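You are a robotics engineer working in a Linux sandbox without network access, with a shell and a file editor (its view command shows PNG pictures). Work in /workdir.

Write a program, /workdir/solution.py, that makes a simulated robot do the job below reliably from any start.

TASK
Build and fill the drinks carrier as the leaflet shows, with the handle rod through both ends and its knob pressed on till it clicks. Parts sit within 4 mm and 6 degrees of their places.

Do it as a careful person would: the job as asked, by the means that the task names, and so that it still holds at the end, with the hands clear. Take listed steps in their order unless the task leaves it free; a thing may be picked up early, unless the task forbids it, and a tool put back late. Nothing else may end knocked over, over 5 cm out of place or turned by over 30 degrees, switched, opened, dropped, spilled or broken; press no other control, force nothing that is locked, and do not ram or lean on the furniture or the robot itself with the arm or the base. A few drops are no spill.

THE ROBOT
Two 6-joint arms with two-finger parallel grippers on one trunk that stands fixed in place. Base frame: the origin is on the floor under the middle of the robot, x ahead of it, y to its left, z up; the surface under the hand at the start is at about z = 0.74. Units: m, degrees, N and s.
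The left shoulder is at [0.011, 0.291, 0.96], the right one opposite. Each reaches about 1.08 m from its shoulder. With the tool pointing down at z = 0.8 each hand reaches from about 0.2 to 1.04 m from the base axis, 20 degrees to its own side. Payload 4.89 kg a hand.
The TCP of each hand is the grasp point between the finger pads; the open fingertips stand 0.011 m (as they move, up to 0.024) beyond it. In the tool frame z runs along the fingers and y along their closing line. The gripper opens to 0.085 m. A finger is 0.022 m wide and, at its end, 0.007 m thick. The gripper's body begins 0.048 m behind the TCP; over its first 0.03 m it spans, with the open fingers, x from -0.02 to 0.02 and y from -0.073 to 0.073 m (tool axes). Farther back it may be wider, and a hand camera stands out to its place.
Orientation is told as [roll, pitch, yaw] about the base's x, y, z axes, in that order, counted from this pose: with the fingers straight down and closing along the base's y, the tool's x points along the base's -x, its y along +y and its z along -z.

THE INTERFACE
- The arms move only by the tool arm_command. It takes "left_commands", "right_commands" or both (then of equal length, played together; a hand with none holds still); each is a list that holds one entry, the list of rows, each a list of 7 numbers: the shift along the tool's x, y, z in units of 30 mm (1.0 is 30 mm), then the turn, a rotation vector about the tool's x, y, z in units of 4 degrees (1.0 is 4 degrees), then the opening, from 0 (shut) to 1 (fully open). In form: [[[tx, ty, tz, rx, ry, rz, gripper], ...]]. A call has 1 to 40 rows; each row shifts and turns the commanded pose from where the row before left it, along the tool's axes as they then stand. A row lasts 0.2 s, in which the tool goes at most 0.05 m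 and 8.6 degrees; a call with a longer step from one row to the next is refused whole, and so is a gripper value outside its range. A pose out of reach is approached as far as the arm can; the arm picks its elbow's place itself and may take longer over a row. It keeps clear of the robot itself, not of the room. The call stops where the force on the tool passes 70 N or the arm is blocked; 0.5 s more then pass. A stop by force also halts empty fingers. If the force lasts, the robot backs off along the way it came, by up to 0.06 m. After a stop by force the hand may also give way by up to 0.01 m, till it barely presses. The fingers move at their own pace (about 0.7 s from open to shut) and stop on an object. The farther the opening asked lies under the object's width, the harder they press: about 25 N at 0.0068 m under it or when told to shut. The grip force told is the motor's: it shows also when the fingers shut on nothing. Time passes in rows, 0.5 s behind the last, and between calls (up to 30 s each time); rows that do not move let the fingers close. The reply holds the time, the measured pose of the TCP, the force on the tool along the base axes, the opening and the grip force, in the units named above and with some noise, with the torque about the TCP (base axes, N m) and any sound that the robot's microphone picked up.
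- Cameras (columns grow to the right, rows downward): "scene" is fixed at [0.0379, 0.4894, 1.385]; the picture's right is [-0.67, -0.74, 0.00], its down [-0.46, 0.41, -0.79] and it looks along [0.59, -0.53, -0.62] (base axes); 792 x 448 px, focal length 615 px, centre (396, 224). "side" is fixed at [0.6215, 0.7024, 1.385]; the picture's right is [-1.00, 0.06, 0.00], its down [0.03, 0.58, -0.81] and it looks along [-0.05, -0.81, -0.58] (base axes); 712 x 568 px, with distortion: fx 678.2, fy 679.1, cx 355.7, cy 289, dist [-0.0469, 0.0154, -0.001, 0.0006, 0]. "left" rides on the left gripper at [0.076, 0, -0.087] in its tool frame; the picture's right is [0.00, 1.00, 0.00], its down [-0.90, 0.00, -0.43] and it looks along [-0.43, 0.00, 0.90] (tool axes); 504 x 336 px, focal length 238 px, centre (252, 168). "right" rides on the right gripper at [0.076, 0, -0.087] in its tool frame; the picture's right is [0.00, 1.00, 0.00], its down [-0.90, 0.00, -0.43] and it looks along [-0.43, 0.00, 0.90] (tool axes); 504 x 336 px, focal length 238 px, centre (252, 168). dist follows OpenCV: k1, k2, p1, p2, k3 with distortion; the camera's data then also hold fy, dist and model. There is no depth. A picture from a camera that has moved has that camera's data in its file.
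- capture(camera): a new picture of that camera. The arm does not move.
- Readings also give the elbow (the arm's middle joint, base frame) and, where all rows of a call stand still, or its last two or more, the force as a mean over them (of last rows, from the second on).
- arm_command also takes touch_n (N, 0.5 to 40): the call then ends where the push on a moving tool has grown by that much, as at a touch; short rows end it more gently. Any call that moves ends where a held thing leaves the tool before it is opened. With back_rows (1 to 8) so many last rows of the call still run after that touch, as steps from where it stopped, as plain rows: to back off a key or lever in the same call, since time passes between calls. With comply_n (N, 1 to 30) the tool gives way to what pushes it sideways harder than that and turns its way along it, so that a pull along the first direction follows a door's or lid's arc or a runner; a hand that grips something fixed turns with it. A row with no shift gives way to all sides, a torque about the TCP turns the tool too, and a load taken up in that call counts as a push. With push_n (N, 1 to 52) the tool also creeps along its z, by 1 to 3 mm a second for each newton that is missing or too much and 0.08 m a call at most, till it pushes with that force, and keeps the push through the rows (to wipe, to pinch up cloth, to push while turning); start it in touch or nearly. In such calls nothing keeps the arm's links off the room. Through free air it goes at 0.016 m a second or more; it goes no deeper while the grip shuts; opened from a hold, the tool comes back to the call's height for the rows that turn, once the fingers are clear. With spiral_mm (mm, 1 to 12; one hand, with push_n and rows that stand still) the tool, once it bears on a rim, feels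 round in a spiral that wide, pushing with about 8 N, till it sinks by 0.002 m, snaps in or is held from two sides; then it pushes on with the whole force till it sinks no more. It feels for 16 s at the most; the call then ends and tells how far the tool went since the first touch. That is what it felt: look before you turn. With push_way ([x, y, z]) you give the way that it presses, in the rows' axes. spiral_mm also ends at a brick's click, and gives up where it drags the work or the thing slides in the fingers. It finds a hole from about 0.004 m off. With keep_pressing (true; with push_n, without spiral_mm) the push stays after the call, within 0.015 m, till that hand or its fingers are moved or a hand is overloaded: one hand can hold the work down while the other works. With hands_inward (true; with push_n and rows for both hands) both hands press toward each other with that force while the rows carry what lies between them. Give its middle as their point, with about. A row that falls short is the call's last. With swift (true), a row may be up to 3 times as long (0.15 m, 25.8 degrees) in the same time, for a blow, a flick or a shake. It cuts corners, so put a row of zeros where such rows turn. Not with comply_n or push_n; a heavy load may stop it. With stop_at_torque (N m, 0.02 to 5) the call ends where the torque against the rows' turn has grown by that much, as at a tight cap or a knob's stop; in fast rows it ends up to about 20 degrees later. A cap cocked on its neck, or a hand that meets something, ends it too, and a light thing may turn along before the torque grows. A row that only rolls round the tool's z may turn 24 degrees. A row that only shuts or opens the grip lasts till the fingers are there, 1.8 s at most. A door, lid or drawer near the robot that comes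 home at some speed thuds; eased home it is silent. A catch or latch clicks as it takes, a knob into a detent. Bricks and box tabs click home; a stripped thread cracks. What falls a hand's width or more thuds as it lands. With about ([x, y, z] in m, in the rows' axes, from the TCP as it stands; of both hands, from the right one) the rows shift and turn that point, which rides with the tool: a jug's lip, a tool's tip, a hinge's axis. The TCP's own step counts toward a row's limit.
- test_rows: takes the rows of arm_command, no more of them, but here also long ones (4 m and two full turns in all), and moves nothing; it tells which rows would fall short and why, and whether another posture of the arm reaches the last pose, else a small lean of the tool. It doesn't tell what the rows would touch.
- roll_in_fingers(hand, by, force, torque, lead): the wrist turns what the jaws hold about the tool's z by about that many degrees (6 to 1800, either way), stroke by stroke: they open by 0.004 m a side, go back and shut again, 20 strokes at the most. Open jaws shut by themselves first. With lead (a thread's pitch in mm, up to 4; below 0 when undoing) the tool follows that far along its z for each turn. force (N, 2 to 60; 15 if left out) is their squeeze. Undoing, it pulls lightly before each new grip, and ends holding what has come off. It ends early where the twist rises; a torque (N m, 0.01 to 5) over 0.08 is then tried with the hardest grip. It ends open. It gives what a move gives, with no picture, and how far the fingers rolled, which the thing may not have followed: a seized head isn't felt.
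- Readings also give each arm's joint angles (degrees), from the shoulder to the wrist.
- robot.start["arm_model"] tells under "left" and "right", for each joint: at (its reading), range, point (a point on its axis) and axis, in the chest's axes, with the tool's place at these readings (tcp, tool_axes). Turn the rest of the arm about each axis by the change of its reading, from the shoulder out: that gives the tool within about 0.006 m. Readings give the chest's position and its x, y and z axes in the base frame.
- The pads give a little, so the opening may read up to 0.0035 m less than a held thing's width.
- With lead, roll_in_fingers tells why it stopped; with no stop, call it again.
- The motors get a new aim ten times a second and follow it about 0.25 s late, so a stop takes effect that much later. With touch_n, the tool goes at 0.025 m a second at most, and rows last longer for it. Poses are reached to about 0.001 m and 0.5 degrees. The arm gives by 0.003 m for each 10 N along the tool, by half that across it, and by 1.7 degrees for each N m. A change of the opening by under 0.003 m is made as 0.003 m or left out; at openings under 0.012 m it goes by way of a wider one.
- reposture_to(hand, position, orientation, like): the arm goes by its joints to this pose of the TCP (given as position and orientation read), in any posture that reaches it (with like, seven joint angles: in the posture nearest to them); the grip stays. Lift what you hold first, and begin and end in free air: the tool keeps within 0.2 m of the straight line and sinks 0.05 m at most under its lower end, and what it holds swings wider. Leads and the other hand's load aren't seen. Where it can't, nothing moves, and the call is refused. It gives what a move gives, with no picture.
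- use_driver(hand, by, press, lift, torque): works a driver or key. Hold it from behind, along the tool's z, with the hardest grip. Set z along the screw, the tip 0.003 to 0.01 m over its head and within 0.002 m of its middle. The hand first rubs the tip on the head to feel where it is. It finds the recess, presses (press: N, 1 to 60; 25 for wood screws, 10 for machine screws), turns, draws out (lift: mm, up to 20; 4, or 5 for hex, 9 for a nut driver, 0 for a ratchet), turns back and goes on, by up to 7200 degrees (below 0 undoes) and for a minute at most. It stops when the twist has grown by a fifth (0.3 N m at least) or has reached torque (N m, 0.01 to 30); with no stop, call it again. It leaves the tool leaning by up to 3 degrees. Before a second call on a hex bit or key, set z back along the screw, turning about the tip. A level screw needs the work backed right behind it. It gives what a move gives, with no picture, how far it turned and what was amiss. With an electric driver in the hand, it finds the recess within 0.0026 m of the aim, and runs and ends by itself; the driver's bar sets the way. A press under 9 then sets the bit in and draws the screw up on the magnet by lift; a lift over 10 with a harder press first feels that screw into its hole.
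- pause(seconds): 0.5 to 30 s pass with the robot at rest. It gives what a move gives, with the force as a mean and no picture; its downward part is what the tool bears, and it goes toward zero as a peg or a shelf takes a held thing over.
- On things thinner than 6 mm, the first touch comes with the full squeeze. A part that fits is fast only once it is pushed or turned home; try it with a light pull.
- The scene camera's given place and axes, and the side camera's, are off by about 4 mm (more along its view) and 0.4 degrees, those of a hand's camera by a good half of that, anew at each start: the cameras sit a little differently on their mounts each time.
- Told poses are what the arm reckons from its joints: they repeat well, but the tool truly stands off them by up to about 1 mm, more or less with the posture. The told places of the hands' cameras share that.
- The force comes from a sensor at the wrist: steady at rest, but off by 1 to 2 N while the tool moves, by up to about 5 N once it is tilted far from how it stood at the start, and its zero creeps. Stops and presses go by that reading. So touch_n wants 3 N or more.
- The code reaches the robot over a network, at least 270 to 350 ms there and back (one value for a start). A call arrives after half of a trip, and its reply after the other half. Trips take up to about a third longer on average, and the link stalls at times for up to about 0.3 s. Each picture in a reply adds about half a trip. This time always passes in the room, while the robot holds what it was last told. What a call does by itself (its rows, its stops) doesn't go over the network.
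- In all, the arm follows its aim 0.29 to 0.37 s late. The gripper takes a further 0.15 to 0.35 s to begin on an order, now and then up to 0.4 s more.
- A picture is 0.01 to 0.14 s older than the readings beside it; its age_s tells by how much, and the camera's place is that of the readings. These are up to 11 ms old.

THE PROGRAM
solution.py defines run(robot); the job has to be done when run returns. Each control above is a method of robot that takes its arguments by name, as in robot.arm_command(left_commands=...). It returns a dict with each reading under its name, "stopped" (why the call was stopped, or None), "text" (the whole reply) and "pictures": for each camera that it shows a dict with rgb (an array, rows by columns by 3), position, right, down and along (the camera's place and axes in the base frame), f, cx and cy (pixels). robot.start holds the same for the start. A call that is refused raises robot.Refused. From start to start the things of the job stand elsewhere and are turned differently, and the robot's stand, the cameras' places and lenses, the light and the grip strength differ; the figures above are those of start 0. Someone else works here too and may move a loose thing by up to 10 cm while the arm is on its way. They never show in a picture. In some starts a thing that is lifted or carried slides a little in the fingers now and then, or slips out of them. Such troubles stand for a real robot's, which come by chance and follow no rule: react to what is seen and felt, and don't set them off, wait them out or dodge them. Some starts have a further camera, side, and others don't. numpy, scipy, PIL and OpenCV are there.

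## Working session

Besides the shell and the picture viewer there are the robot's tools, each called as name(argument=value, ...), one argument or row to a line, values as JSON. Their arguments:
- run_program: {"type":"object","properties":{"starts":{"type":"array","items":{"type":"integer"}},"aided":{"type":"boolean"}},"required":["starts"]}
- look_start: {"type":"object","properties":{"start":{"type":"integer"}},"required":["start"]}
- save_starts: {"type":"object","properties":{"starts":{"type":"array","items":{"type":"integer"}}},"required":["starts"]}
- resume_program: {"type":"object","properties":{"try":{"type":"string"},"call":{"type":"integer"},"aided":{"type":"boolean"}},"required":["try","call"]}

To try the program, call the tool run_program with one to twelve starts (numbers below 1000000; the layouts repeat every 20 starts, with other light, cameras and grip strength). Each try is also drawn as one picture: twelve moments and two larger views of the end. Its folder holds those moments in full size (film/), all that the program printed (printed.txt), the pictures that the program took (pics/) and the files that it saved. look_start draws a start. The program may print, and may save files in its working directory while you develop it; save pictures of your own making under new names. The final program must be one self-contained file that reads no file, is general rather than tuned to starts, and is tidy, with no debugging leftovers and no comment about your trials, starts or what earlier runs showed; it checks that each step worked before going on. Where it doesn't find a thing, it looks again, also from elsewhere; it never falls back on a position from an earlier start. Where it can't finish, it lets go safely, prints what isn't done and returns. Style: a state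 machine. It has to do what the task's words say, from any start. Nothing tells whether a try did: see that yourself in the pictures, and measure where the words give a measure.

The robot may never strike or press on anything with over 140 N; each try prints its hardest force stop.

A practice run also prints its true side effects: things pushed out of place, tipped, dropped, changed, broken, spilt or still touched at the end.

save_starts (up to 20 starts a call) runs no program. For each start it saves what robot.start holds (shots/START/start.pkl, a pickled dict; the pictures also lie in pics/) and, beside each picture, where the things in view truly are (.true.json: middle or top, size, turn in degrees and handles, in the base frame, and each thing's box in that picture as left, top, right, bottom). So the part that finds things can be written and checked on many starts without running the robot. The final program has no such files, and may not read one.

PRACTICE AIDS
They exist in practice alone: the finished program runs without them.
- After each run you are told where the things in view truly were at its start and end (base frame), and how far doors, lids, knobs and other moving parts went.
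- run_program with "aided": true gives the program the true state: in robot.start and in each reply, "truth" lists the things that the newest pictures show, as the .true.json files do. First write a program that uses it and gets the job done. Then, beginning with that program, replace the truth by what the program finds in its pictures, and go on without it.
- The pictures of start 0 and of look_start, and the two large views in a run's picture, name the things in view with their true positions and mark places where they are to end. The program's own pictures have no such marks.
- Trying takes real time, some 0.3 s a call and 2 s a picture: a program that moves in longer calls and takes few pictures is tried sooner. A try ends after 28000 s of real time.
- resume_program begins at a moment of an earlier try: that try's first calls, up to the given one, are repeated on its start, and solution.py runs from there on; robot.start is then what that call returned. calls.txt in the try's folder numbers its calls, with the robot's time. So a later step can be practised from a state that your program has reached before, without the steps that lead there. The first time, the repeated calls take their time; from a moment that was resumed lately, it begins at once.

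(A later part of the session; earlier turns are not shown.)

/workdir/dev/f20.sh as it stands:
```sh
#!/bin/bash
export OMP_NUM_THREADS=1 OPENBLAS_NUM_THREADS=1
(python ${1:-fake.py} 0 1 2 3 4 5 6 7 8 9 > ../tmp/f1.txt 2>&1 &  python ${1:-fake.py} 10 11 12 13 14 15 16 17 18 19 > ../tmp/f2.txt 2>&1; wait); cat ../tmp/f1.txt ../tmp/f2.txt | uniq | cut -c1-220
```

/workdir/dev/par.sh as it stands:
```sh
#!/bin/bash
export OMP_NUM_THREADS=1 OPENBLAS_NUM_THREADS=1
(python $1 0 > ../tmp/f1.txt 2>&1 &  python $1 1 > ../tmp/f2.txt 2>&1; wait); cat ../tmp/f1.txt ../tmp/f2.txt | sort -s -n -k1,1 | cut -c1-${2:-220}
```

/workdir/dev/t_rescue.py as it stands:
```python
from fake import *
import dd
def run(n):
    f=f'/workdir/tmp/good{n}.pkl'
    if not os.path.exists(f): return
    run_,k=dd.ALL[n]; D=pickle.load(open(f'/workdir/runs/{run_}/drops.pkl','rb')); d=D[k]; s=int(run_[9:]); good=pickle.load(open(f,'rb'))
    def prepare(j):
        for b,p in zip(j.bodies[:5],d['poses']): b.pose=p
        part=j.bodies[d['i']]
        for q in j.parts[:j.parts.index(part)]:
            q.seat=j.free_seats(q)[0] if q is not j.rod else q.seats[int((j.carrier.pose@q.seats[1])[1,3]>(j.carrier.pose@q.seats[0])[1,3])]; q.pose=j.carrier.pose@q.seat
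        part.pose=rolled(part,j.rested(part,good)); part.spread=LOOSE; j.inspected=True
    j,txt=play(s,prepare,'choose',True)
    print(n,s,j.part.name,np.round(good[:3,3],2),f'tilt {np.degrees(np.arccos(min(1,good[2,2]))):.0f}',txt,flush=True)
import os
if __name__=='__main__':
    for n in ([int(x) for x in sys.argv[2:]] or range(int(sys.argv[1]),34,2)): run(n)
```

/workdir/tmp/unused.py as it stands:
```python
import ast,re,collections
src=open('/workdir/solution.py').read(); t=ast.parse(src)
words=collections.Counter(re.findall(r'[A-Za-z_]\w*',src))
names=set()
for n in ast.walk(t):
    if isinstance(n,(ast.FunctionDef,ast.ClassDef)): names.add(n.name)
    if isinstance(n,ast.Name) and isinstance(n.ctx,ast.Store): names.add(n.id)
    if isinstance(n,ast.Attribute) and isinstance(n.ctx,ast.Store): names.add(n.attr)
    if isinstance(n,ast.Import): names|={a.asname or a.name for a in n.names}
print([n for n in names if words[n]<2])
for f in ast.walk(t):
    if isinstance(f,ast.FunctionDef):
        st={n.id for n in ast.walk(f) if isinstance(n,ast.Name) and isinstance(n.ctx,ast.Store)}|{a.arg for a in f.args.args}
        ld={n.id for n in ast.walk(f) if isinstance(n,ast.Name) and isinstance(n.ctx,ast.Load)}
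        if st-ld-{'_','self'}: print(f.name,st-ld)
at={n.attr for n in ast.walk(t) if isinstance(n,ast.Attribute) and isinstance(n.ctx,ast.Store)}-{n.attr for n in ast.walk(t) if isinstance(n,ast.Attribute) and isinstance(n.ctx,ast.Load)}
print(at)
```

```bash
cd /workdir/dev; cat p6b_find.py
```

```text
# ---------------------------------------------------------------- finding and following things

OVERVIEW = (0.52, 0.22, 25), (0.45, 0.2, -5)


def standing_trials(middle, half_x, half_y, z, yaw, half_yaw, count=70000):
    """Random upright orientations, and places in an area."""
    x, y, angle = np.random.default_rng(0).uniform(-1, 1, (3, count))
    places = np.column_stack([middle[0] + half_x * x, middle[1] + half_y * y, np.full(count, z)])
    return Rotation.from_rotvec(np.outer(np.radians(yaw + half_yaw * angle), Z)).as_matrix(), places


def fallen_trials(part, spot, scatters, count=300000):
    """Random orientations and places, scattered round a spot, in which a part may have come to lie."""
    random = np.random.default_rng(part.searches)
    tips = Rotation.from_rotvec(random.normal(size=(count, 3)) * random.choice([0.01, 0.12, 0.7], (count, 1)))
    yaws = Rotation.from_rotvec(np.outer(random.uniform(0, 2 * np.pi, count), Z))
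    axes = (yaws * tips).as_matrix() @ np.array(part.rests)[random.integers(len(part.rests), size=count)]
    middles = spot + random.normal(size=(count, 3)) * random.choice(scatters, (count, 1))
    places = middles - axes @ part.shape.bounds.mean(0)
    lifts = random.uniform(size=count) * random.choice([0.011, 0.03, 0.15], count, p=[0.75, 0.15, 0.1])
    places[:, 2] = TABLE + lifts - (axes[:, 2] @ part.shape.vertices[::3].T).min(1)
    on_table = (places[:, 0] > 0.15) & (np.abs(places[:, 1]) < 0.75)
    return axes[on_table], places[on_table]


def rolled(part, at):
    """The same pose of a round part that lies on its side, with its x axis as far down as can be."""
    if not part.shape.profiles or abs(at[2, 2]) > 0.97:
        return at
    return at @ spin(Z, heading(-at[2, :2]))


class Finder(Planner):
    """Finds the things in the hands' pictures, and keeps up with them."""

    def idle(self, near):
        """The empty hands, first the one on that point's side."""
        return sorted((arm for arm in self.arms if not arm.held), key=lambda arm: -arm.side * near[1])

    def overview(self):
        """Pictures of the whole table from above."""
        views = []
        for (x, y, pitch), side in itertools.product(OVERVIEW, (1, -1)):
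            arm = self.idle(side * Y)[0]
            self.fingers(arm, FULL_GAP)
            for share in (1, 0.3):
                with contextlib.suppress(Blocked):
                    self.travel(arm, tool_pose((x, share * y * side, 1.2), 0, pitch))
                    break
            views.append(self.snap(arm))
        return views

    def look_round(self, spot, views, count=3, arms=None):
        """Pictures of a spot on the table, from sides that differ from each other and from those of these views."""
        spot, found = np.array([spot[0], spot[1], TABLE + 0.02]), []
        tools = [looking_at(spot, distance, yaw, pitch, 0.2) for yaw in range(-180, 180, 20)
                 for distance, pitch in ((0.34, 5), (0.34, 25), (0.42, 10))]
        for arm in arms or self.idle(spot):
            if len(found) >= count:
                break
            self.make_way(arm, spot)
            free = [tool for tool in tools if self.free(arm, tool)]
            for _ in range(count - len(found)):
                taken = np.array([unit(view.camera[:3, 3] - spot) for view in views + found] or [Z])
                free.sort(key=lambda tool: (taken @ unit(apply(tool, CAMERA[:3, 3]) - spot)).max() + tool[2, 3])
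                found += self.visit(arm, free)
        return found

    def make_way(self, arm, spot):
        """Readies an empty hand to look at a spot."""
        self.fingers(arm, FULL_GAP)
        with contextlib.suppress(Blocked):
            self.make_room(arm, [tool_pose((np.clip(spot[0], 0.4, 0.7) + dx, spot[1], 1.05)) for dx in (-0.08, 0.08)])

    def put(self, body, at):
        """Sets a body's pose; what is built into the carrier goes with it."""
        body.pose = at
        for part in self.parts:
            if body is self.carrier and part.seat is not None:
                part.pose = None if at is None else at @ part.seat

    def credible(self, body, found, views):
        return found.support > GONE and tint(body, found.pose, views) > 0.45 and self.sits(body, found.pose)

    def find(self, body, views, trials):
        """Looks for an upright body among the trials, and takes its pose if the views show it."""
        guesses = search(body, views, self.known(), *trials, slack(5, 5, 0, 0, 0, 2), 4)
        fits = [fit([about(body, STANDING, at)], views, self.known(), slide=5)[0] for at in guesses]
        fits = [found for found in fits if self.credible(body, found, views)]
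        if fits:
            self.put(body, slid(guesses[0], max(fits, key=merit).pose, Z))
            body.spread = STANDING

    def locate(self, guess, views):
        """The pose of a body that the views must show about where it is guessed to be."""
        for scale in (1, 2.5):
            found = track(guess._replace(spread=guess.spread * scale), views, self.known())
            if found.support > GONE + 0.05 * scale and found.count > 20:
                return found.pose
        raise Trouble(f"the {guess.body.name} is not where it was")

    def follow(self, body, views):
        """Brings the pose of a body that rests somewhere up to date."""
        at = self.locate(about(body, body.spread), views)
        self.put(body, slid(body.pose, at, Z) if body.spread is STANDING else self.rested(body, at))

    def review(self, views, bodies):
        """Forgets those of the loose bodies that the views should show, but do not, and returns them."""
        gone = []
        for body in bodies:
            built_in = body in self.parts and body.seat is not None
            if body.pose is None or built_in or any(arm.held is body for arm in self.arms):
                continue
            seen = fit([about(body, body.spread / 4)], views, self.known())[0]
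            if seen.count > 60 and seen.support < FOUND:
                try:
                    self.follow(body, views)
                except Trouble:
                    body.lose()
                    self.put(body, None)
                    gone.append(body)
        return gone

    def best_way_up(self, part, at, views):
        """The fit near that pose, or that with the part turned over, whichever the views bear out better."""
        middle = pose(part.shape.bounds.mean(0))
        first = track(about(part, LOOSE, at), views, self.known())
        over = fit([about(part, LOOSE, first.pose @ middle @ spin(X, 180) @ inverse(middle))], views, self.known())[0]

        def score(one, rival):
            restful = max(rest[2] @ one.pose[2, :3] for rest in part.rests)
            return distinction(part, one.pose, rival.pose, views, self.known()) + 20 * restful

        return first if score(first, over) > score(over, first) or over.support < 0.8 * first.support else over

    def candidates(self, part, views, spot, scatters):
        """Fits, at different places round a spot, of a part that may lie anyhow; the best first."""
        guesses = search(part, views, self.known(), *fallen_trials(part, spot, scatters), slack(5, 5, 4, 9, 9, 6))
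        fits = [self.best_way_up(part, at, views) for at in guesses]
        likely = part.places + [self.carrier.pose @ seat for seat in part.seats]
        fits += [track(about(part, STANDING, at), views, self.known()) for at in likely]
        kept = []
        for found in sorted(fits, key=merit, reverse=True):
            new = all(np.linalg.norm(part.centre(found.pose) - part.centre(k.pose)) > 0.03 for k in kept)
            if new and self.credible(part, found, views):
                kept.append(found)
        return kept
```

```bash
cd /workdir/dev; cat p7_states.py
```

```text
# ---------------------------------------------------------------- the job

TOLERANCE = 0.004
MOST_TROUBLES, MOST_SEARCHES, MOST_PICKS, MOST_SNAGS = 30, 5, 10, 3
FEELERS = 0.0008 * np.array([[0, 0, 0], [0, 0, 0], Y, -Y, X, -X, 2 * Y, -2 * Y, X + Y, -X - Y, X - Y, Y - X])


class Job(Finder):
    """The state machine: each state does one step, checks it and returns the next state."""

    def __init__(self, robot):
        super().__init__(robot)
        self.part = self.arm = self.hold = self.seat = self.stage = None
        self.panorama, self.close_ups = [], []
        self.calibrated = self.inspected = False
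        self.troubles = self.snags = self.jams = 0

    # -------- the held part and its way in

    def aim_for(self, stop):
        """The tool pose that brings the part to a stop; after jams it is a little to one side."""
        seat = self.carrier.pose @ self.seat @ pose(FEELERS[self.jams % len(FEELERS)])
        return self.part.before(seat, stop) @ inverse(self.arm.grip)

    def shortfall(self):
        return -apply(inverse(self.carrier.pose @ self.seat), self.part.pose[:3, 3]) @ self.part.way

    def held_guess(self):
        return Guess(self.part, self.arm.pose @ inverse(self.hold.tool), HELD, self.arm.pose)

    def see_grip(self, views):
        """Finds how the part sits in the fingers; it can only have slid between the pads."""
        guess = self.held_guess()
        self.part.pose = slid(guess.pose, self.locate(guess, views), self.arm.pose[:3, 1])
        self.arm.grip = inverse(self.arm.pose) @ self.part.pose
        self.hold = self.hold._replace(tool=inverse(self.arm.grip))

    def look(self):
        """Sees, with both hands' cameras, how the held part stands to the carrier."""
        part, arm = self.part, self.arm
        expected = inverse(self.carrier.pose) @ part.pose
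        besides = [arm.pose, self.aim_for(part.stops[0]), self.aim_for(SEATED)]
        self.fingers(self.other(arm), FULL_GAP)
        guesses = [self.held_guess(), about(self.carrier, STANDING)]
        views = self.observe(self.other(arm), guesses, [self.snap(arm)], besides)
        self.follow(self.carrier, views)
        self.see_grip(views)
        held, carrier = fit([self.held_guess(), about(self.carrier, STANDING)], views, self.known())
        seen = inverse(carrier.pose) @ held.pose
        if discrepancy(part, expected, seen) < part.blur:
            seen = expected @ twist(difference(expected, seen) / 2)
        part.pose = self.carrier.pose @ seen
        arm.grip = inverse(arm.pose) @ part.pose

    def take(self, pick):
        """Shuts the fingers on the part, and checks that they hold it."""
        arm, grip = pick
        self.fingers(arm, 0)
        if not -0.004 < arm.gap - grip.width < 0.0025:
            raise Trouble(f"the fingers missed the {self.part.name}")
        self.arm, self.hold = pick
        arm.held, arm.grip = self.part, inverse(grip.tool)

    def let_go(self, arm, by_way_of=None):
        """Opens the fingers a little, if they press on something, and lifts the hand clear."""
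        arm.held = None
        if arm.opening == 0 and arm.gap > 0.0015:
            enough = arm.gap < self.hold.opening - 0.004
            self.fingers(arm, self.hold.opening if enough else min(FULL_GAP, arm.gap + 0.01))
        if by_way_of is not None:
            self.move(arm, by_way_of, 0.012)
        self.rise(arm)

    def back_up(self, stage):
        """Takes the part back along its way in, from stop to stop."""
        for self.stage in range(self.stage, stage - 1, -1):
            self.move(self.arm, self.aim_for(self.part.stops[self.stage]), 0.006)

    def back_out(self):
        if self.stage is not None:
            self.back_up(0)
        self.stage = None

    def measure(self, part, views):
        """Sees how far a part that is built in stands from its seat, and returns its pose."""
        self.follow(self.carrier, views)
        guess = about(part, SETTLED, self.locate(about(part, SETTLED), views))
        found, carrier = fit([guess, about(self.carrier, STANDING)], views, self.known())
        part.error = discrepancy(part, found.pose, carrier.pose @ part.seat)
        return found.pose

    def sits_well(self, part):
        """The rod may stand out a little till the knob draws it home."""
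        allowed = 0.8 * TOLERANCE + 0.001 * part.reseats
        return part.error < allowed + 0.004 * (part is self.rod and self.knob.seat is None)

    # -------- states

    def survey(self):
        """Finds the boards, the carrier and the leaflet, and the parts that stand in their places."""
        views = self.panorama = self.overview()
        self.review(views, self.furniture + self.parts)
        areas = {self.handle_board: ((0.5, 0.25), 0.22, 0.24, TABLE, 0, 30),
                 self.knob_board: ((0.5, -0.25), 0.22, 0.24, TABLE, 0, 30),
                 self.carrier: ((0.5, 0), 0.22, 0.27, TABLE, heading(self.carrier.last[:3, 0]), 90),
                 self.leaflet: ((0.7, 0.15), 0.2, 0.35, TABLE, 0, 30)}
        homes = {self.short: (self.knob_board, upright(0.11, 0, BOARD_TOP + DIVIDER_HEIGHT / 2, 90)),
                 self.long: (self.handle_board, upright(0.11, 0, BOARD_TOP + DIVIDER_HEIGHT / 2, 90)),
                 self.rod: (self.handle_board, lying(-0.1, 0.078, 0.031, -90)),
                 self.knob: (self.knob_board, lying(-0.1, 0.041, 0.031, 90))}
        for body in self.furniture:
            if body.pose is not None:
                continue
            self.find(body, views, standing_trials(*areas[body]))
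            if body.pose is None:
                self.find(body, views + self.look_round(areas[body][0], views), standing_trials(*areas[body]))
            if body.pose is None:
                raise Trouble(f"the {body.name} is not to be seen")
            for part, (board, home) in homes.items():
                if board is body and not part.places:
                    part.pose, part.spread = board.pose @ home, STANDING
        self.site = (self.handle_board.pose + self.knob_board.pose)[:2, 3] / 2
        for part in self.bottles:
            if part.pose is None:
                self.find(part, views, standing_trials((0.5, 0), 0.3, 0.58, TABLE + BOARD_TOP, 0, 0, 30000))
        return self.choose if self.calibrated else self.calibrate

    def calibrate(self):
        """Each hand looks at the carrier from around it, to learn how its camera sits and how the arms differ."""
        for arm in self.arms:
            tools = [looking_at(self.carrier.middle, distance, yaw * arm.side, pitch, 0.15)
                     for yaw, pitch, distance in ((-110, 20, 0.26), (-20, -8, 0.27), (70, 20, 0.26), (0, 12, 0.34))]
            self.make_room(arm, tools)
            views = [view for tool in tools for view in self.visit(arm, [tool])]
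            views += self.look_round(self.carrier.middle, views, 3 - len(views), [arm])
            at = fit([about(self.carrier, STANDING)], views, self.known(), slide=14, calibrate=True)[0].pose
            guess = about(self.carrier, slack(10, 10, 1, 0.1, 0.1, 5), at)
            at = fit([guess], views, self.known(), calibrate=True)[0].pose
            if arm is self.arms[0]:
                self.put(self.carrier, slid(self.carrier.pose, at, Z))
            offset = (self.carrier.pose - at)[:3, 3]
            supports = [fit([about(self.carrier, POSTURE_SLACK, at)], [v], self.known())[0].support for v in views]
            if min(supports) < GONE or np.mean(supports) < FOUND or np.linalg.norm(offset) > 0.005:
                arm.mount = np.eye(4)
                raise Trouble("the pictures do not agree on where the carrier stands")
            arm.camera_offset += offset
            arm.tool_offset += offset + np.mean([(v.told - v.tool @ CAMERA)[:3, 3] for v in views], axis=0)
            arm.aim = arm.pose
        self.calibrated = True
        return self.choose

    def choose(self):
        """First what is in the hand, then what is lost, then the leaflet's next part."""
        if any(arm.held for arm in self.arms):
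            return self.carry if self.snags < MOST_SNAGS else self.put_down
        lost, loose = [p for p in self.parts if p.pose is None], [p for p in self.parts if p.seat is None]
        if not loose:
            return self.finish
        self.part = (lost or loose)[0]
        if self.part in (self.rod, self.knob) and not lost and not self.inspected:
            return self.inspect
        if self.part.searches >= MOST_SEARCHES or self.part.picks >= MOST_PICKS:
            return self.give_up
        return self.seek if lost else self.fetch

    def seek(self):
        """Looks for a part that is not where it was: first near there, then farther and from other places."""
        part = self.part
        spot = part.middle + turn(Z, 100 * part.searches) @ X * 0.15 * (part.searches > 1)
        scatters = (0.02, 0.06, 0.15) if part.searches == 0 else (0.06, 0.2, 0.4)
        part.searches += 1
        views = self.panorama + self.look_round(spot, self.panorama if part.searches > 1 else [])
        for rough in self.candidates(part, views, part.middle, scatters)[:3]:
            part.pose = rough.pose
            try:
                arm = self.idle(part.middle)[0]
                self.make_way(arm, part.middle)
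                closer = self.observe(arm, [about(part, LOOSE)])
            finally:
                part.pose = None
            for found in self.candidates(part, closer + views[-3:], part.centre(rough.pose), (0.004, 0.012))[:1]:
                if found.support > FOUND + 0.025 * (2 - part.searches):
                    part.pose, part.spread, part.searches = rolled(part, self.rested(part, found.pose)), LOOSE, 0
                    return self.choose
        raise Trouble(f"the {part.name} is not to be seen")

    def fetch(self):
        """Has a close look at the part and at what stands round it."""
        part = self.part
        part.picks += 1
        pick = self.plan_pick(part)
        arm = pick.arm if pick else self.idle(part.middle)[0]
        self.make_way(arm, part.middle)
        self.close_ups = self.observe(arm, [about(part, part.spread)], most=1 if part.spread is STANDING else 2)
        near = [b for b in self.furniture + self.parts if np.linalg.norm(b.middle - part.middle) < 0.2]
        for body in self.review(self.close_ups, [part] if self.panorama else [part] + near):
            raise Trouble(f"the {body.name} is not where it was")
        self.follow(part, self.close_ups)
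        return self.grasp

    def grasp(self):
        part, self.panorama = self.part, []
        pick = self.plan_pick(part)
        if pick is None:
            return self.drag
        arm, grip = pick
        tool, self.hold = part.pose @ grip.tool, grip
        part.missed.append(tool)
        self.fingers(arm, grip.opening)
        self.make_room(arm, [tool, shifted(backed(tool, grip, 0.05), Z * max(0.03, OVERHEAD - 0.02 - tool[2, 3]))])
        self.travel(arm, backed(tool, grip, 0.04))
        try:
            self.follow(part, [self.snap(arm)] + self.close_ups)
            tool = part.pose @ grip.tool
            self.settle(arm, backed(tool, grip, 0.035))
            if self.feel(arm, tool, 0.003):
                raise Trouble(f"the fingers met something at the {part.name}")
            self.take(pick)
        except Trouble:
            part.lose()
            if grip.slanted:
                self.let_go(arm, backed(tool, grip, 0.04))
            raise
        part.missed.pop()
        self.snags = self.jams = 0
        self.seat = self.entered(part)
        if self.seat is not None:
            self.stage = max(k for k, stop in enumerate(part.stops) if k == 0 or stop.back > self.shortfall())
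            return self.retreat
        part.places.append(part.pose)
        self.move(arm, backed(tool, grip, 0.04), 0.008)
        return self.carry

    def drag(self):
        """Draws a part that no grip suits, under the fingertips, to where one does."""
        part, plan = self.part, self.plan_drag(self.part)
        if plan is None:
            part.lose()
            raise Trouble(f"no grip suits the {part.name}")
        arm, tool, shift = plan
        self.fingers(arm, 0)
        self.make_room(arm, [shifted(tool, up * Z + k * shift) for up in (0, 0.15) for k in (0, 1)])
        self.travel(arm, shifted(tool, 0.03 * Z))
        if self.feel(arm, shifted(tool, -0.008 * Z), 0.002, 3):
            self.play({arm: [arm.aim] * 4 + arm.line(arm.aim, shifted(arm.aim, shift), 0.005)}, push_n=5)
            arm.aim, part.pose = arm.pose, shifted(part.pose, shift)
        part.lose()
        self.rise(arm)
        return self.survey

    def hand_over(self):
        """Passes the part, in the air, to the other hand, in a grip that can seat it."""
        part, giver, taker = self.part, self.arm, self.other(self.arm)
        self.fingers(taker, FULL_GAP)
        for looked in (False, True):
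            meeting = self.plan_meeting(part, Pick(giver, self.hold))
            if meeting is None:
                return self.put_down
            (_, grip), at = meeting
            self.travel(giver, at @ self.hold.tool)
            if not looked:
                self.see_grip(self.observe(taker, [self.held_guess()], [self.snap(giver)]))
        given, back = self.hold, pose(-0.09 * Z)
        self.fingers(taker, grip.opening)
        self.travel(taker, part.pose @ grip.tool @ back)
        self.see_grip([self.snap(giver), self.snap(taker)])
        if not hands_clear(self.hold, grip):
            raise Trouble(f"the {part.name} has slid too far to be taken over")
        leaving, opening = taker, grip.opening
        try:
            self.settle(taker, part.pose @ grip.tool @ pose(-0.045 * Z))
            if self.feel(taker, part.pose @ grip.tool, 0.003):
                raise Trouble(f"the fingers met something while taking over the {part.name}")
            self.take(Pick(taker, grip))
            leaving, opening, giver.held = giver, given.opening, None
        finally:
            self.fingers(leaving, opening)
            self.move(leaving, leaving.aim @ back, 0.01)
        return self.carry

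    def carry(self):
        self.seat = self.seating(self.arm, self.part, self.hold)[1]
        if self.seat is None:
            return self.hand_over
        tools = [self.aim_for(stop) for stop in self.part.stops + [SEATED]]
        self.make_room(self.arm, tools)
        self.travel(self.arm, tools[0])
        self.stage = 0
        return self.align

    def align(self):
        """Looks and corrects till the part is at its stop."""
        part, arm = self.part, self.arm
        stop = part.stops[self.stage]
        for _ in range(4):
            if stop.within:
                self.look()
            tools = [self.aim_for(s) for s in part.stops[self.stage:] + [SEATED]]
            if min(self.clearance(arm, tool, self.hold.opening, [part]) for tool in tools) < -0.0015:
                raise Trouble(f"the {part.name} is held so that the hand would not fit")
            self.make_room(arm, tools)
            miss = discrepancy(part, part.pose, tools[0] @ arm.grip)
            self.settle(arm, tools[0])
            if not stop.within or miss < stop.within:
                break
        if stop is not part.stops[-1]:
            return self.advance
        return self.back_rod if part is self.knob else self.insert

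    def advance(self):
        if self.feel(self.arm, self.aim_for(self.part.stops[self.stage + 1]), 0.004):
            return self.retreat
        self.stage += 1
        return self.align

    def insert(self):
        """Goes on till the part bears on the carrier's floor, or the rod's head is at the carrier's end."""
        self.feel(self.arm, self.aim_for(SEATED if self.part is self.rod else Stop(-0.006, 0, None)), 0.002)
        if abs(self.shortfall()) > 0.0025:
            self.look()
        return self.release if self.shortfall() < 0.0025 else self.retreat

    def retreat(self):
        """The part is not home: goes back to the last stop with a look."""
        self.jams += 1
        if self.jams % 4 == 0:
            raise Trouble(f"the {self.part.name} sticks {1000 * self.shortfall():.0f} mm short of its seat")
        self.back_up(max(k for k, stop in enumerate(self.part.stops[:self.stage + 1]) if stop.within))
        return self.align

    def back_rod(self):
        """The free hand sets its shut fingers against the rod's head."""
        arm = self.other(self.arm)
        tool = self.backing(arm, [self.arm.pose, self.aim_for(SEATED)])[1]
        if tool is None:
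            raise Trouble("no hand can get behind the rod")
        self.fingers(arm, 0)
        away = shifted(tool, -0.02 * self.rod.pose[:3, 2])
        self.travel(arm, away)
        self.settle(arm, away)
        self.feel(arm, tool, 0.001)
        return self.press

    def press(self):
        """Both hands press toward each other till the knob clicks."""
        arm, backer, axis = self.arm, self.other(self.arm), self.rod.pose[:3, 2]
        self.feel(arm, self.aim_for(SEATED), 0.001)
        self.heard = ""
        for _ in range(16):
            self.play({arm: [shifted(arm.aim, -0.001 * axis)] * 3, backer: [shifted(backer.aim, 0.0005 * axis)] * 3})
            clicked = "snap" in self.heard or "click" in self.heard
            if clicked or arm.force @ axis > 35:
                break
        self.play({a: [shifted(a.pose, k * 0.001 * axis)] * 2 for a, k in ((arm, 1), (backer, -1))})
        self.move(backer, shifted(backer.aim, -0.015 * axis))
        if clicked:
            self.part.seat, arm.held = self.seat, None
        self.rise(backer)
        return self.release if clicked else self.put_down if self.jams else self.retreat

    def release(self):
        self.part.seat, self.stage = self.seat, None
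        self.let_go(self.arm)
        return self.verify

    def verify(self):
        """Sees that the part sits in its place; if not, it is to be taken again."""
        part, views = self.part, []
        for arm in self.idle(self.arm.side * Y):
            self.make_way(arm, part.middle)
            views = self.observe(arm, [about(part, SETTLED), about(self.carrier, STANDING)], views)
            try:
                at = self.measure(part, views)
            except Trouble:
                at = None
            if at is not None and self.sits_well(part):
                return self.choose
        if at is None:
            self.follow(self.carrier, views)
            part.lose()
            raise Trouble(f"the {part.name} is not in its seat")
        seat, part.seat, part.spread = part.seat, None, LOOSE
        part.pose, part.reseats = at, part.reseats + 1
        if part is self.knob or self.plan_pick(part) is None:
            part.seat = seat
        return self.choose

    def inspect(self):
        """Sees that the bottles still sit well before the rod bars the way, and the rod before the knob goes on."""
        views, self.inspected = self.look_round(self.carrier.middle, [], 2), True
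        for self.part in self.bottles if self.rod.seat is None else [self.rod]:
            with contextlib.suppress(Trouble):
                self.measure(self.part, views)
                if self.sits_well(self.part):
                    continue
            return self.verify
        return self.choose

    def put_down(self):
        """Sets the part down where it was first taken from, to take it anew."""
        part, arm, self.inspected = self.part, self.arm, False
        self.back_out()
        tool = self.way_home(part, Pick(arm, self.hold))
        if tool is not None:
            self.travel(arm, withdrawn(tool, 0.04))
            self.feel(arm, withdrawn(tool, -0.02), 0.002)
        else:
            self.travel(arm, shifted(arm.pose, (part.places[0][:3, 3] - part.middle) * [1, 1, 0]))
            self.lower(arm)
        part.lose()
        self.let_go(arm)
        return self.survey

    def lower(self, arm):
        """Goes straight down till the load touches something."""
        self.feel(arm, shifted(arm.pose, Z * (TABLE - OVERHEAD - self.headroom(arm, arm.pose) - 0.02)), 0.003)

    def recover(self):
        """Gets the hands out into free air, to take stock."""
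        self.troubles += 1
        self.snags += 1
        self.inspected = False
        if self.troubles > MOST_TROUBLES:
            return self.give_up
        for arm in self.idle(Y):
            self.let_go(arm)
        if any(arm.held for arm in self.arms):
            self.back_out()
        self.stage = None
        return self.survey

    def give_up(self):
        for arm in self.arms:
            with contextlib.suppress(Trouble):
                if arm.held:
                    self.put_down()
            with contextlib.suppress(Trouble):
                if arm.held:
                    self.lower(arm)
            with contextlib.suppress(Trouble):
                self.let_go(arm)
        return self.finish

    def finish(self):
        for arm in sorted(self.arms, key=lambda a: -a.side * a.pose[1, 3]):
            with contextlib.suppress(Trouble):
                self.travel(arm, self.rests(arm)[0])
        undone = [f"{p.name} not built in" if p.seat is None else f"{p.name} {1000 * p.error:.0f} mm off its place"
                  for p in self.parts if p.seat is None or p.error > TOLERANCE]
        print("Not done: " + "; ".join(undone) + "." if undone else "The carrier is built and filled.")


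def run(robot):
    job = Job(robot)
    state = job.survey
    while state:
        try:
            state = state()
        except Exception as trouble:
            print(f"{state.__name__}: {trouble}")
            state = {job.give_up: job.finish, job.finish: None}.get(state, job.recover)
```

```bash
cd /workdir/dev; cat t_cover.py; cat fake.py | head -80; awk 'length>120' ../solution.py; python ../tmp/unused.py
```

```text
# random resting poses, many of them against an obstacle: which kind of plan exists?
from fake import *
def scene(seed):
    rng=np.random.default_rng(seed); s=int(rng.integers(20)); which=[0,1,2,5,6,7,7,7][seed%8]
    def prepare(j):
        part=j.parts[which]; home=part.pose; part.places=[home]
        for q in j.parts[:which]:
            q.seat=j.free_seats(q)[0] if q is not j.rod else j.seating(j.arms[0],q,q.holds[0])[1]
            if q.seat is None: q.seat=q.seats[0]
            q.pose=j.carrier.pose@q.seat
        while True:
            axes=turn(Z,rng.uniform(0,360))@part.rests[rng.integers(1 if which<6 else 0,len(part.rests))]
            mid=part.middle+rng.uniform(0,.7)*(j.carrier.middle-part.middle)+rng.normal(0,.06,3)
            for z in (TABLE,TABLE+BOARD_TOP):
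                at=pose(mid-axes@part.shape.bounds.mean(0),axes); at[2,3]=z-(part.shape.vertices@axes[2]).min()
                if j.gaps(part,shifted(at,.0005*Z)).min()>0: break
            else: continue
            if z>TABLE and min(b.shape.clearance(apply(inverse(b.pose),[[*mid[:2],z-.002]])) for b in (j.knob_board,j.handle_board))>0: continue
            if mid[0]<j.site[0]-.18: continue
            if z==TABLE and rng.random()<.6:
                d=unit((j.carrier.middle-mid)*[1,1,0]+rng.normal(0,.03,3)*[1,1,0])*.002
                for _ in range(40):
                    if j.gaps(part,shifted(at,d+.0005*Z)).min()<=0: break
                    at=shifted(at,d)
            break
        part.pose=rolled(part,at); part.spread=LOOSE; j.inspected=True
        j.note=f"{part.name} L{s} up{at[2,2]:.0f} rel{np.round(apply(inverse(j.carrier.pose),part.middle),3)} gap{1000*j.gaps(part,at)[2]:.0f}"
        p=j.plan_pick(part); j.note+=' slanted' if p and p.grip.slanted else ''
    return s,prepare
if __name__=='__main__':
    for seed in ([int(x) for x in sys.argv[2:]] or [k for k in range(96) if k//8%2==int(sys.argv[1])]):
        s,prepare=scene(seed); j,txt=play(s,prepare,'choose',True); print(seed,j.note,txt.split(' rows')[0],txt.split()[-1],flush=True)
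# kinematic stand-in: runs the job's motion planning with perfect vision
import sys,time; sys.path.insert(0,'/workdir/dev')
from t_plan import *
class Fake:
    def __init__(s,j,start): s.j=j; s.start=start; s.rows=0; s.calls=0; s.worst=1
    def capture(s,camera): return {'pictures':{camera:None}}
    def test_rows(s,**k): return {'text':'every row is in reach'}
    def arm_command(s,**k):
        out={'stopped':None,'text':'snap'}; s.calls+=1
        for a in s.j.arms:
            T=a.reading; gap=a.gap
            rows=k.get(a.name+'_commands')
            if rows:
                T=shifted(a.aim,-a.tool_offset); s.rows+=len(rows[0])
                for r in rows[0]:
                    assert np.linalg.norm(r[:3])*.03<=.05 and np.linalg.norm(r[3:6])*4<=8.6 and 0<=r[6]<=1,r
                    T=T@twist(np.array(r[:6])*([.03]*3+[ROW_TURN]*3)); gap=r[6]*.085
                    if not a.posture(T)[3]: print('   OUT OF REACH',a.name,sys._getframe(3).f_code.co_name)
                if gap==0:
                    p=s.j.part; near=p is not None and p.pose is not None and True
                    gap=a.gap if a.held else s.width(a,T) if near else 0
            out.update({a.name+'_position':T[:3,3],a.name+'_orientation':Rotation.from_matrix(T[:3,:3]@DOWN).as_euler('xyz',True),a.name+'_finger_gap':gap,a.name+'_ft_force':[0,0,0]})
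        return out
    def width(s,a,T):
        p=s.j.part; q=apply(inverse(T)@p.pose,p.shape.skin); q=q[(np.abs(q[:,0])<.011)&(q[:,2]<.0225)&(q[:,2]>-.015)&(np.abs(q[:,1])<.045)]
        fr=sys._getframe(4); w=fr.f_locals['grip'].width if fr.f_code.co_name=='take' else 0
        return w if len(q) else 0
def _snap(self,arm): return Sight(arm,{a:a.pose for a in self.arms})
Workcell.snap=_snap
import base; base.track=lambda g,*a,**k: Fit(g.pose,.9,100); base.fit=lambda gs,*a,**k: [Fit(g.pose,.9,100) for g in gs]
def play(s,prepare=None,first='calibrate',quiet=False):
    j=job_of(s); j.robot=Fake(j,j.robot.start); j.site=(j.knob_board.pose+j.handle_board.pose)[:2,3]/2; j.calibrated=True
    for a in j.arms: a.aim=a.reading=tool_pose((.45,.2*a.side,1.2),0,-5)
    if prepare: prepare(j)
    global View
    if first=='calibrate': first='choose'
    st=getattr(j,first); t0=time.process_time(); txt=''
    try:
        while st:
            n=st.__name__; st=st()
            if n=='grasp' and st!=j.drag: txt+=f' {j.part.name[:4]}:{j.arm.name[0]}'
            if n=='hand_over': txt+=f'>{j.arm.name[0]}'
            if st==j.drag:
                p=j.plan_drag(j.part); txt+=f' DRAG {p and (p[0].name,p[2])}'
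                if not p: break
                j.part.pose=shifted(j.part.pose,p[2]); st=j.choose
            if n=='put_down': txt+=' PUTDOWN'; break
            if n=='release' and quiet: break
    except Trouble as e: txt+=f' TROUBLE in {n} {j.part and j.part.name}: {e}'
    return j,f'{txt} rows {j.robot.rows} calls {j.robot.calls} cpu {time.process_time()-t0:.0f}'
if __name__=='__main__':
    for s in map(int,sys.argv[1:]): print(s,play(s)[1],flush=True)
def why(j,arm,goal):
    up=lambda t: shifted(t,Z*max(0,1.1-t[2,3])); stops=[arm.aim,up(arm.aim),up(goal),goal]
    print(arm.name,arm.aim[:3,3],goal[:3,3],np.degrees(arm.lean_and_yaw(goal)),'other',j.other(arm).pose[:3,3],[[(int(1000*j.spacing(arm,t)),int(1000*j.clearance(arm,t,arm.gap)),int(arm.posture(t)[1])) for t in [a]+arm.line(a,b,.08,50)] for a,b in zip(stops,stops[1:])])
[]
set()
```

```bash
cd /workdir/dev; cat dbg.py; cat ev.sh; cat ends.py
```

```text
# ================================================================ DEBUG (development only)
import pickle, time, os, sys
np.set_printoptions(precision=1, suppress=True, linewidth=200)
_RESUME = None
_INJECT = None
_D = dict(n=0, calls=0, truth=None, fit=None, t=0, last={}, k=0, states={})
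def _mm(v): return np.round(np.asarray(v) * 1000, 1)
_LOG = open('log.txt', 'w', buffering=1)
_print = print
def print(*a):
    _print(*a); _log('PRINT', *a)
    if sys.exc_info()[0] and not issubclass(sys.exc_info()[0], Trouble):
        import traceback; _log('PRINT CRASH', traceback.format_exc())
def _log(*a): _print(f"[{_D['calls']} {_D['t']:.0f}s]", *a, file=_LOG)
class _Robot:
    def __init__(s, r): s.r = r; s.start = r.start; s.Refused = r.Refused; s.seen(r.start)
    def seen(s, reply):
        if reply.get('truth'):
            _D['truth'] = reply['truth']
            for t in reply['truth']:
                old = _D['last'].setdefault(t['name'], [])
                key = (*t['centre'], t['tilt'])
                if old and not any(np.abs(np.subtract(o, key)[:3]).max() < .0015 and abs(o[3] - key[3]) < 2 for o in old):
                    _log('      truth', t['name'], t['centre'], 'yaw', t['yaw'], 'tilt', t['tilt']); old.append(key)
                elif not old: old.append(key)
    def inject(s, k):
        j = _D.get('job'); arm = j and j.arm
        if not _INJECT or not arm or not arm.held or arm.name + '_commands' not in k or j.stage is not None or sys._getframe(4).f_code.co_name not in ('move', 'travel'): return k
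        part = arm.held; rng = np.random.default_rng()
        if not hasattr(part, '_left'):
            part._left = rng.choice([rng.integers(2, 6), rng.integers(6, 10), rng.integers(10, 24)]) if rng.random() < _INJECT.get(part.name.split()[-1], 0) else 1e9
        rows = k[arm.name + '_commands'][0]
        if part._left >= len(rows): part._left -= len(rows); return k
        n = int(part._left); part._left = 1e9; o = min(1, (j.hold.width + .012) / FULL_GAP); still = [0] * 6
        s.r.arm_command(**{arm.name + '_commands': [(rows[:max(0, n - 2)] + [r[:6] + [o] for r in rows[max(0, n - 2):n + 1]] + [still + [o]] * 2)[:40]]}); _D['calls'] += 1
        _log('PRINT INJECTED', part.name, n); s.stop = arm
        return {arm.name + '_commands': [[still + [0]]]}
    def __getattr__(s, name):
        f = getattr(s.r, name)
        def call(**k):
            k = s.inject(k) if name == 'arm_command' else k
            reply = f(**k); _D['calls'] += 1; _D['t'] = reply.get('time', _D['t']); s.seen(reply)
            if s.__dict__.pop('stop', None): reply = {**reply, 'stopped': 'injected'}
            if name == 'test_rows' and 'every row is in reach' not in reply['text']: _log('TEST', reply['text'][:300])
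            if name == 'arm_command':
                h = 'left' if 'left_commands' in k else 'right'
                extra = [l for l in reply['text'].splitlines() if not l.startswith(('left_', 'right_', 'time', 'chest')) and 'joints allow' not in l]
                if reply['stopped'] or extra:
                    _log('  move', h, {a: b for a, b in k.items() if 'commands' not in a}, 'F', reply[h + '_ft_force'], 'gap', reply[h + '_finger_gap'], ' | '.join(extra).split('; the commanded')[0][:260])
            return reply
        return call
def _vdump(v):
    return dict(rgb=cv2.imencode('.png', v.rgb)[1], told=v.told, arm=v.arm.name, mount=v.arm.mount, focal=v.arm.focal, centre=v.arm.centre, tool=v.tool, tools=v._tools)
def _vinit(self, picture, arm, arms, _f=View.__init__):
    _f(self, picture, arm, arms); self._tools = {a.name: (a.pose, a.gap) for a in arms}
View.__init__ = _vinit
def _vid(v):
    if not hasattr(v, '_id'):
        v._id = _D['n']; _D['n'] += 1; pickle.dump(_vdump(v), open(f'v{v._id:03d}.pkl', 'wb'))
    return v._id
def _err(body, at):
    ts = [t for t in (_D['truth'] or []) if t['name'].endswith(body.name)]
    if not ts: return '', None
    c = body.centre(at); t = min(ts, key=lambda t: np.linalg.norm(c - t['centre']))
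    return f"err {_mm(c - t['centre'])} tilt {np.degrees(np.arccos(min(1, at[2, 2]))):.1f}/{t['tilt']}", t
def _report(job, tag, guess, f, views):
    body = guess.body; d = difference(guess.frame, f.pose @ inverse(guess.pose) @ guess.frame); txt, t = _err(body, f.pose)
    _log(f"  {tag}#{_D['k']} {body.name} v{[_vid(v) for v in views]} {f.support:.2f}/{f.count} moved {_mm(d[:3])} {np.degrees(d[3:])}", txt)
    pickle.dump(dict(i=job.bodies.index(body), guess=guess[1:], found=f.pose, views=[_vid(v) for v in views], truth=t,
                     poses=[b.pose for b in job.bodies]), open(f"f{_D['k']:03d}.pkl", 'wb')); _D['k'] += 1
def _track(guess, views, bodies, _f=track):
    f = _f(guess, views, bodies)
    if sys._getframe(1).f_code.co_name == 'locate': _report(_D['job'], 'fit', guess, f, views)
    return f
track = _track
def _wrap(cls, name, before=None, after=None):
    f = getattr(cls, name)
    def g(self, *a, **k):
        if before: before(self, *a, **k)
        r = None
        try:
            r = f(self, *a, **k); return r
        finally:
            if after: after(self, r, *a, **k)
    g.__name__ = name
    setattr(cls, name, g)
def _plan(s, r, part, *a):
    if r:
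        t = part.pose @ r.grip.tool
        _log('  plan', r.arm.name, 'grasp', _mm(r.grip.tool[:3, 3]), np.degrees(r.arm.lean_and_yaw(t)), 'room', _mm(s.clearance(r.arm, t, r.grip.opening, [part])))
_wrap(Job, 'plan_pick', after=_plan)
def _cands(s, r, part, views, *a):
    for f in (r or [])[:3]: _report(s, 'cand', about(part, LOOSE, f.pose), f, views)
    if not r: _log('  no candidates', [_vid(v) for v in views])
_wrap(Job, 'candidates', after=_cands)
def _looked(s, r):
    if s.part.pose is not None and s.arm.held:
        d = difference(s.part.before(s.carrier.pose @ s.seat, s.part.stops[s.stage]), s.part.pose); e = difference(s.arm.pose @ inverse(s.hold.tool), s.part.pose)
        _log('  look', _mm(d[:3]), np.degrees(d[3:]), 'joint', _mm(e[:3]), np.degrees(e[3:]))
_wrap(Job, 'look', after=_looked)
def _felt(s, r, arm, goal, *a, **k):
    d = difference(goal, arm.pose); _log('  feel', arm.name, 'off', _mm(d[:3]), np.round(np.degrees(d[3:]), 2), 'stopped' if r else '')
_wrap(Job, 'feel', after=_felt)
_wrap(Job, 'measure', after=lambda s, r, p, v: _log('  measure', p.name, _mm(p.error)))
_wrap(Job, 'calibrate', after=lambda s, r: _log('  cal', [(_mm(difference(np.eye(4), a.mount)[:3]), _mm(a.tool_offset)) for a in s.arms]))
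_wrap(Job, 'retreat', before=lambda s: _log('JAM', s.part.name, 'short', _mm(s.shortfall()), 'F', s.arm.force))
def _noroute(s, r, arm, goal, alone=False):
    if r is None and sys._getframe(2).f_code.co_name == 'travel' and alone:
        up = lambda t: shifted(t, Z * (1.15 - t[2, 3])); stops = [arm.aim, up(arm.aim), up(goal), goal]; gap = max(arm.gap, arm.opening)
        _log('  noroute', arm.name, [[(int(1000 * s.spacing(arm, t)), int(1000 * s.clearance(arm, t, gap)), int(arm.posture(t)[1])) for t in arm.line(a, b, .08, 30)] for a, b in zip(stops, stops[1:])])
_wrap(Job, 'route', after=_noroute)
def _enc(j, v):
    if isinstance(v, Body): return ('B', j.bodies.index(v))
    if isinstance(v, Arm): return ('A', j.arms.index(v))
    if isinstance(v, Grip): return ('P', [_enc(j, x) for x in v])
    if v is STANDING: return ('S', 0)
    return ('V', list(v) if isinstance(v, list) else v)
def _dec(j, e): return j.bodies[e[1]] if e[0] == 'B' else j.arms[e[1]] if e[0] == 'A' else Grip(*[_dec(j, x) for x in e[1]]) if e[0] == 'P' else STANDING if e[0] == 'S' else e[1]
def _state(j, n):
    _D['job'] = j
    if n not in ('choose', 'advance'): _log(n.upper(), j.part.name if j.part else '', j.stage if n == 'align' else j.arm.name if n == 'carry' else '', f'cpu {time.process_time():.0f}')
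    keep = lambda o, ks: {k: _enc(j, getattr(o, k)) for k in ks.split() if hasattr(o, k)}
    _D['states'].setdefault(_D['calls'], dict(state=n, job=keep(j, 'part arm hold seat stage calibrated inspected site troubles snags jams'), bodies=[keep(b, 'pose last spread seat error searches picks reseats places missed') for b in j.bodies],
                                              arms=[keep(a, 'mount tool_offset camera_offset held grip aim opening reading gap') for a in j.arms]))
    pickle.dump(_D['states'], open('states.pkl', 'wb'))
for _n in 'survey calibrate choose seek fetch grasp carry align advance insert retreat back_rod press release verify recover hand_over drag inspect put_down finish give_up'.split():
    _wrap(Job, _n, before=lambda s, n=_n: _state(s, n))
_run = run
def run(robot):
    r = _Robot(robot)
    if _RESUME:
        S = _RESUME_DATA; r.start = S['start']; _D['calls'] = _RESUME[1]
        def survey(j, _f=Job.survey):
            Job.survey = _f
            for o, d in [(j, S['job'])] + list(zip(j.bodies, S['bodies'])) + list(zip(j.arms, S['arms'])):
                for k, e in d.items(): setattr(o, k, _dec(j, e))
            return getattr(j, _RESUME[2] or S['state'])
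        Job.survey = survey
    st = {k: v for k, v in r.start.items() if k not in ('pictures', 'truth')}
    st['pictures'] = {k: {**p, 'rgb': np.zeros(p['rgb'].shape, np.uint8)} for k, p in r.start['pictures'].items()}
    pickle.dump(st, open('start.pkl', 'wb'))
    try: _run(r)
    except Exception:
        import traceback; _print('CRASH'); _log('PRINT CRASH', traceback.format_exc())
#!/bin/bash
# ev.sh RUNPREFIX: troubles and end of each try
for d in $(ls -d /workdir/runs/$1_* | sort -V); do echo "== $(basename $d) $(tail -1 $d/calls.txt)"; grep -h "PRINT\|heard\|noroute\|TEST\|left the tool" $d/log.txt | cut -c1-${2:-150}; done
import re,sys,numpy as np
for line in sys.stdin:
    if not line.strip(): continue
    tag=line.split()[0]
    T=[(n.strip(),np.array(eval(c)),float(a)) for n,c,a in re.findall(r'([a-z ]+) middle (\[[^\]]*\]), turned ([-\d.]+)',line)]
    c,yaw=T[0][1],np.radians(T[0][2]); R=np.array([[np.cos(yaw),np.sin(yaw),0],[-np.sin(yaw),np.cos(yaw),0],[0,0,1]])
    out=[]
    for n,p,a in T[1:]:
        q=R@(p-c*[1,1,0]); da=(a-T[0][2]+45)%90-45
        if 'divider' in n: want=[0,0,.778]
        elif 'zobo' in n: s=np.sign(q[0]); want=[.037*s,.034*s,.809]
        elif 'kunu' in n: s=np.sign(q[0]); want=[.037*s,-.034*s,.809]
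        elif 'rod' in n: k=[np.sign((R@(p2-c))[0]) for n2,p2,_ in T if n2=='end knob'][0]; want=[-.003*k,0,.890]
        elif n=='end knob': want=[.091*k,0,.890]
        else: continue
        out.append(f"{n.split()[0]} {1000*np.linalg.norm(q-want):.1f}"+('' if 'bottle' in n else f'/{da:.0f}d'))
    print(tag,' '.join(out))
```

```bash
cd /workdir/dev; (./f20.sh > ../tmp/out_f20.txt; ./par.sh t_cover.py > ../tmp/out_cover.txt; ./par.sh t_rescue.py > ../tmp/out_rescue.txt; echo done)
```

```text
Still running in the background as job /tmp/bash_jobs.1000/4e4e521b3209 (pid 9360).
```

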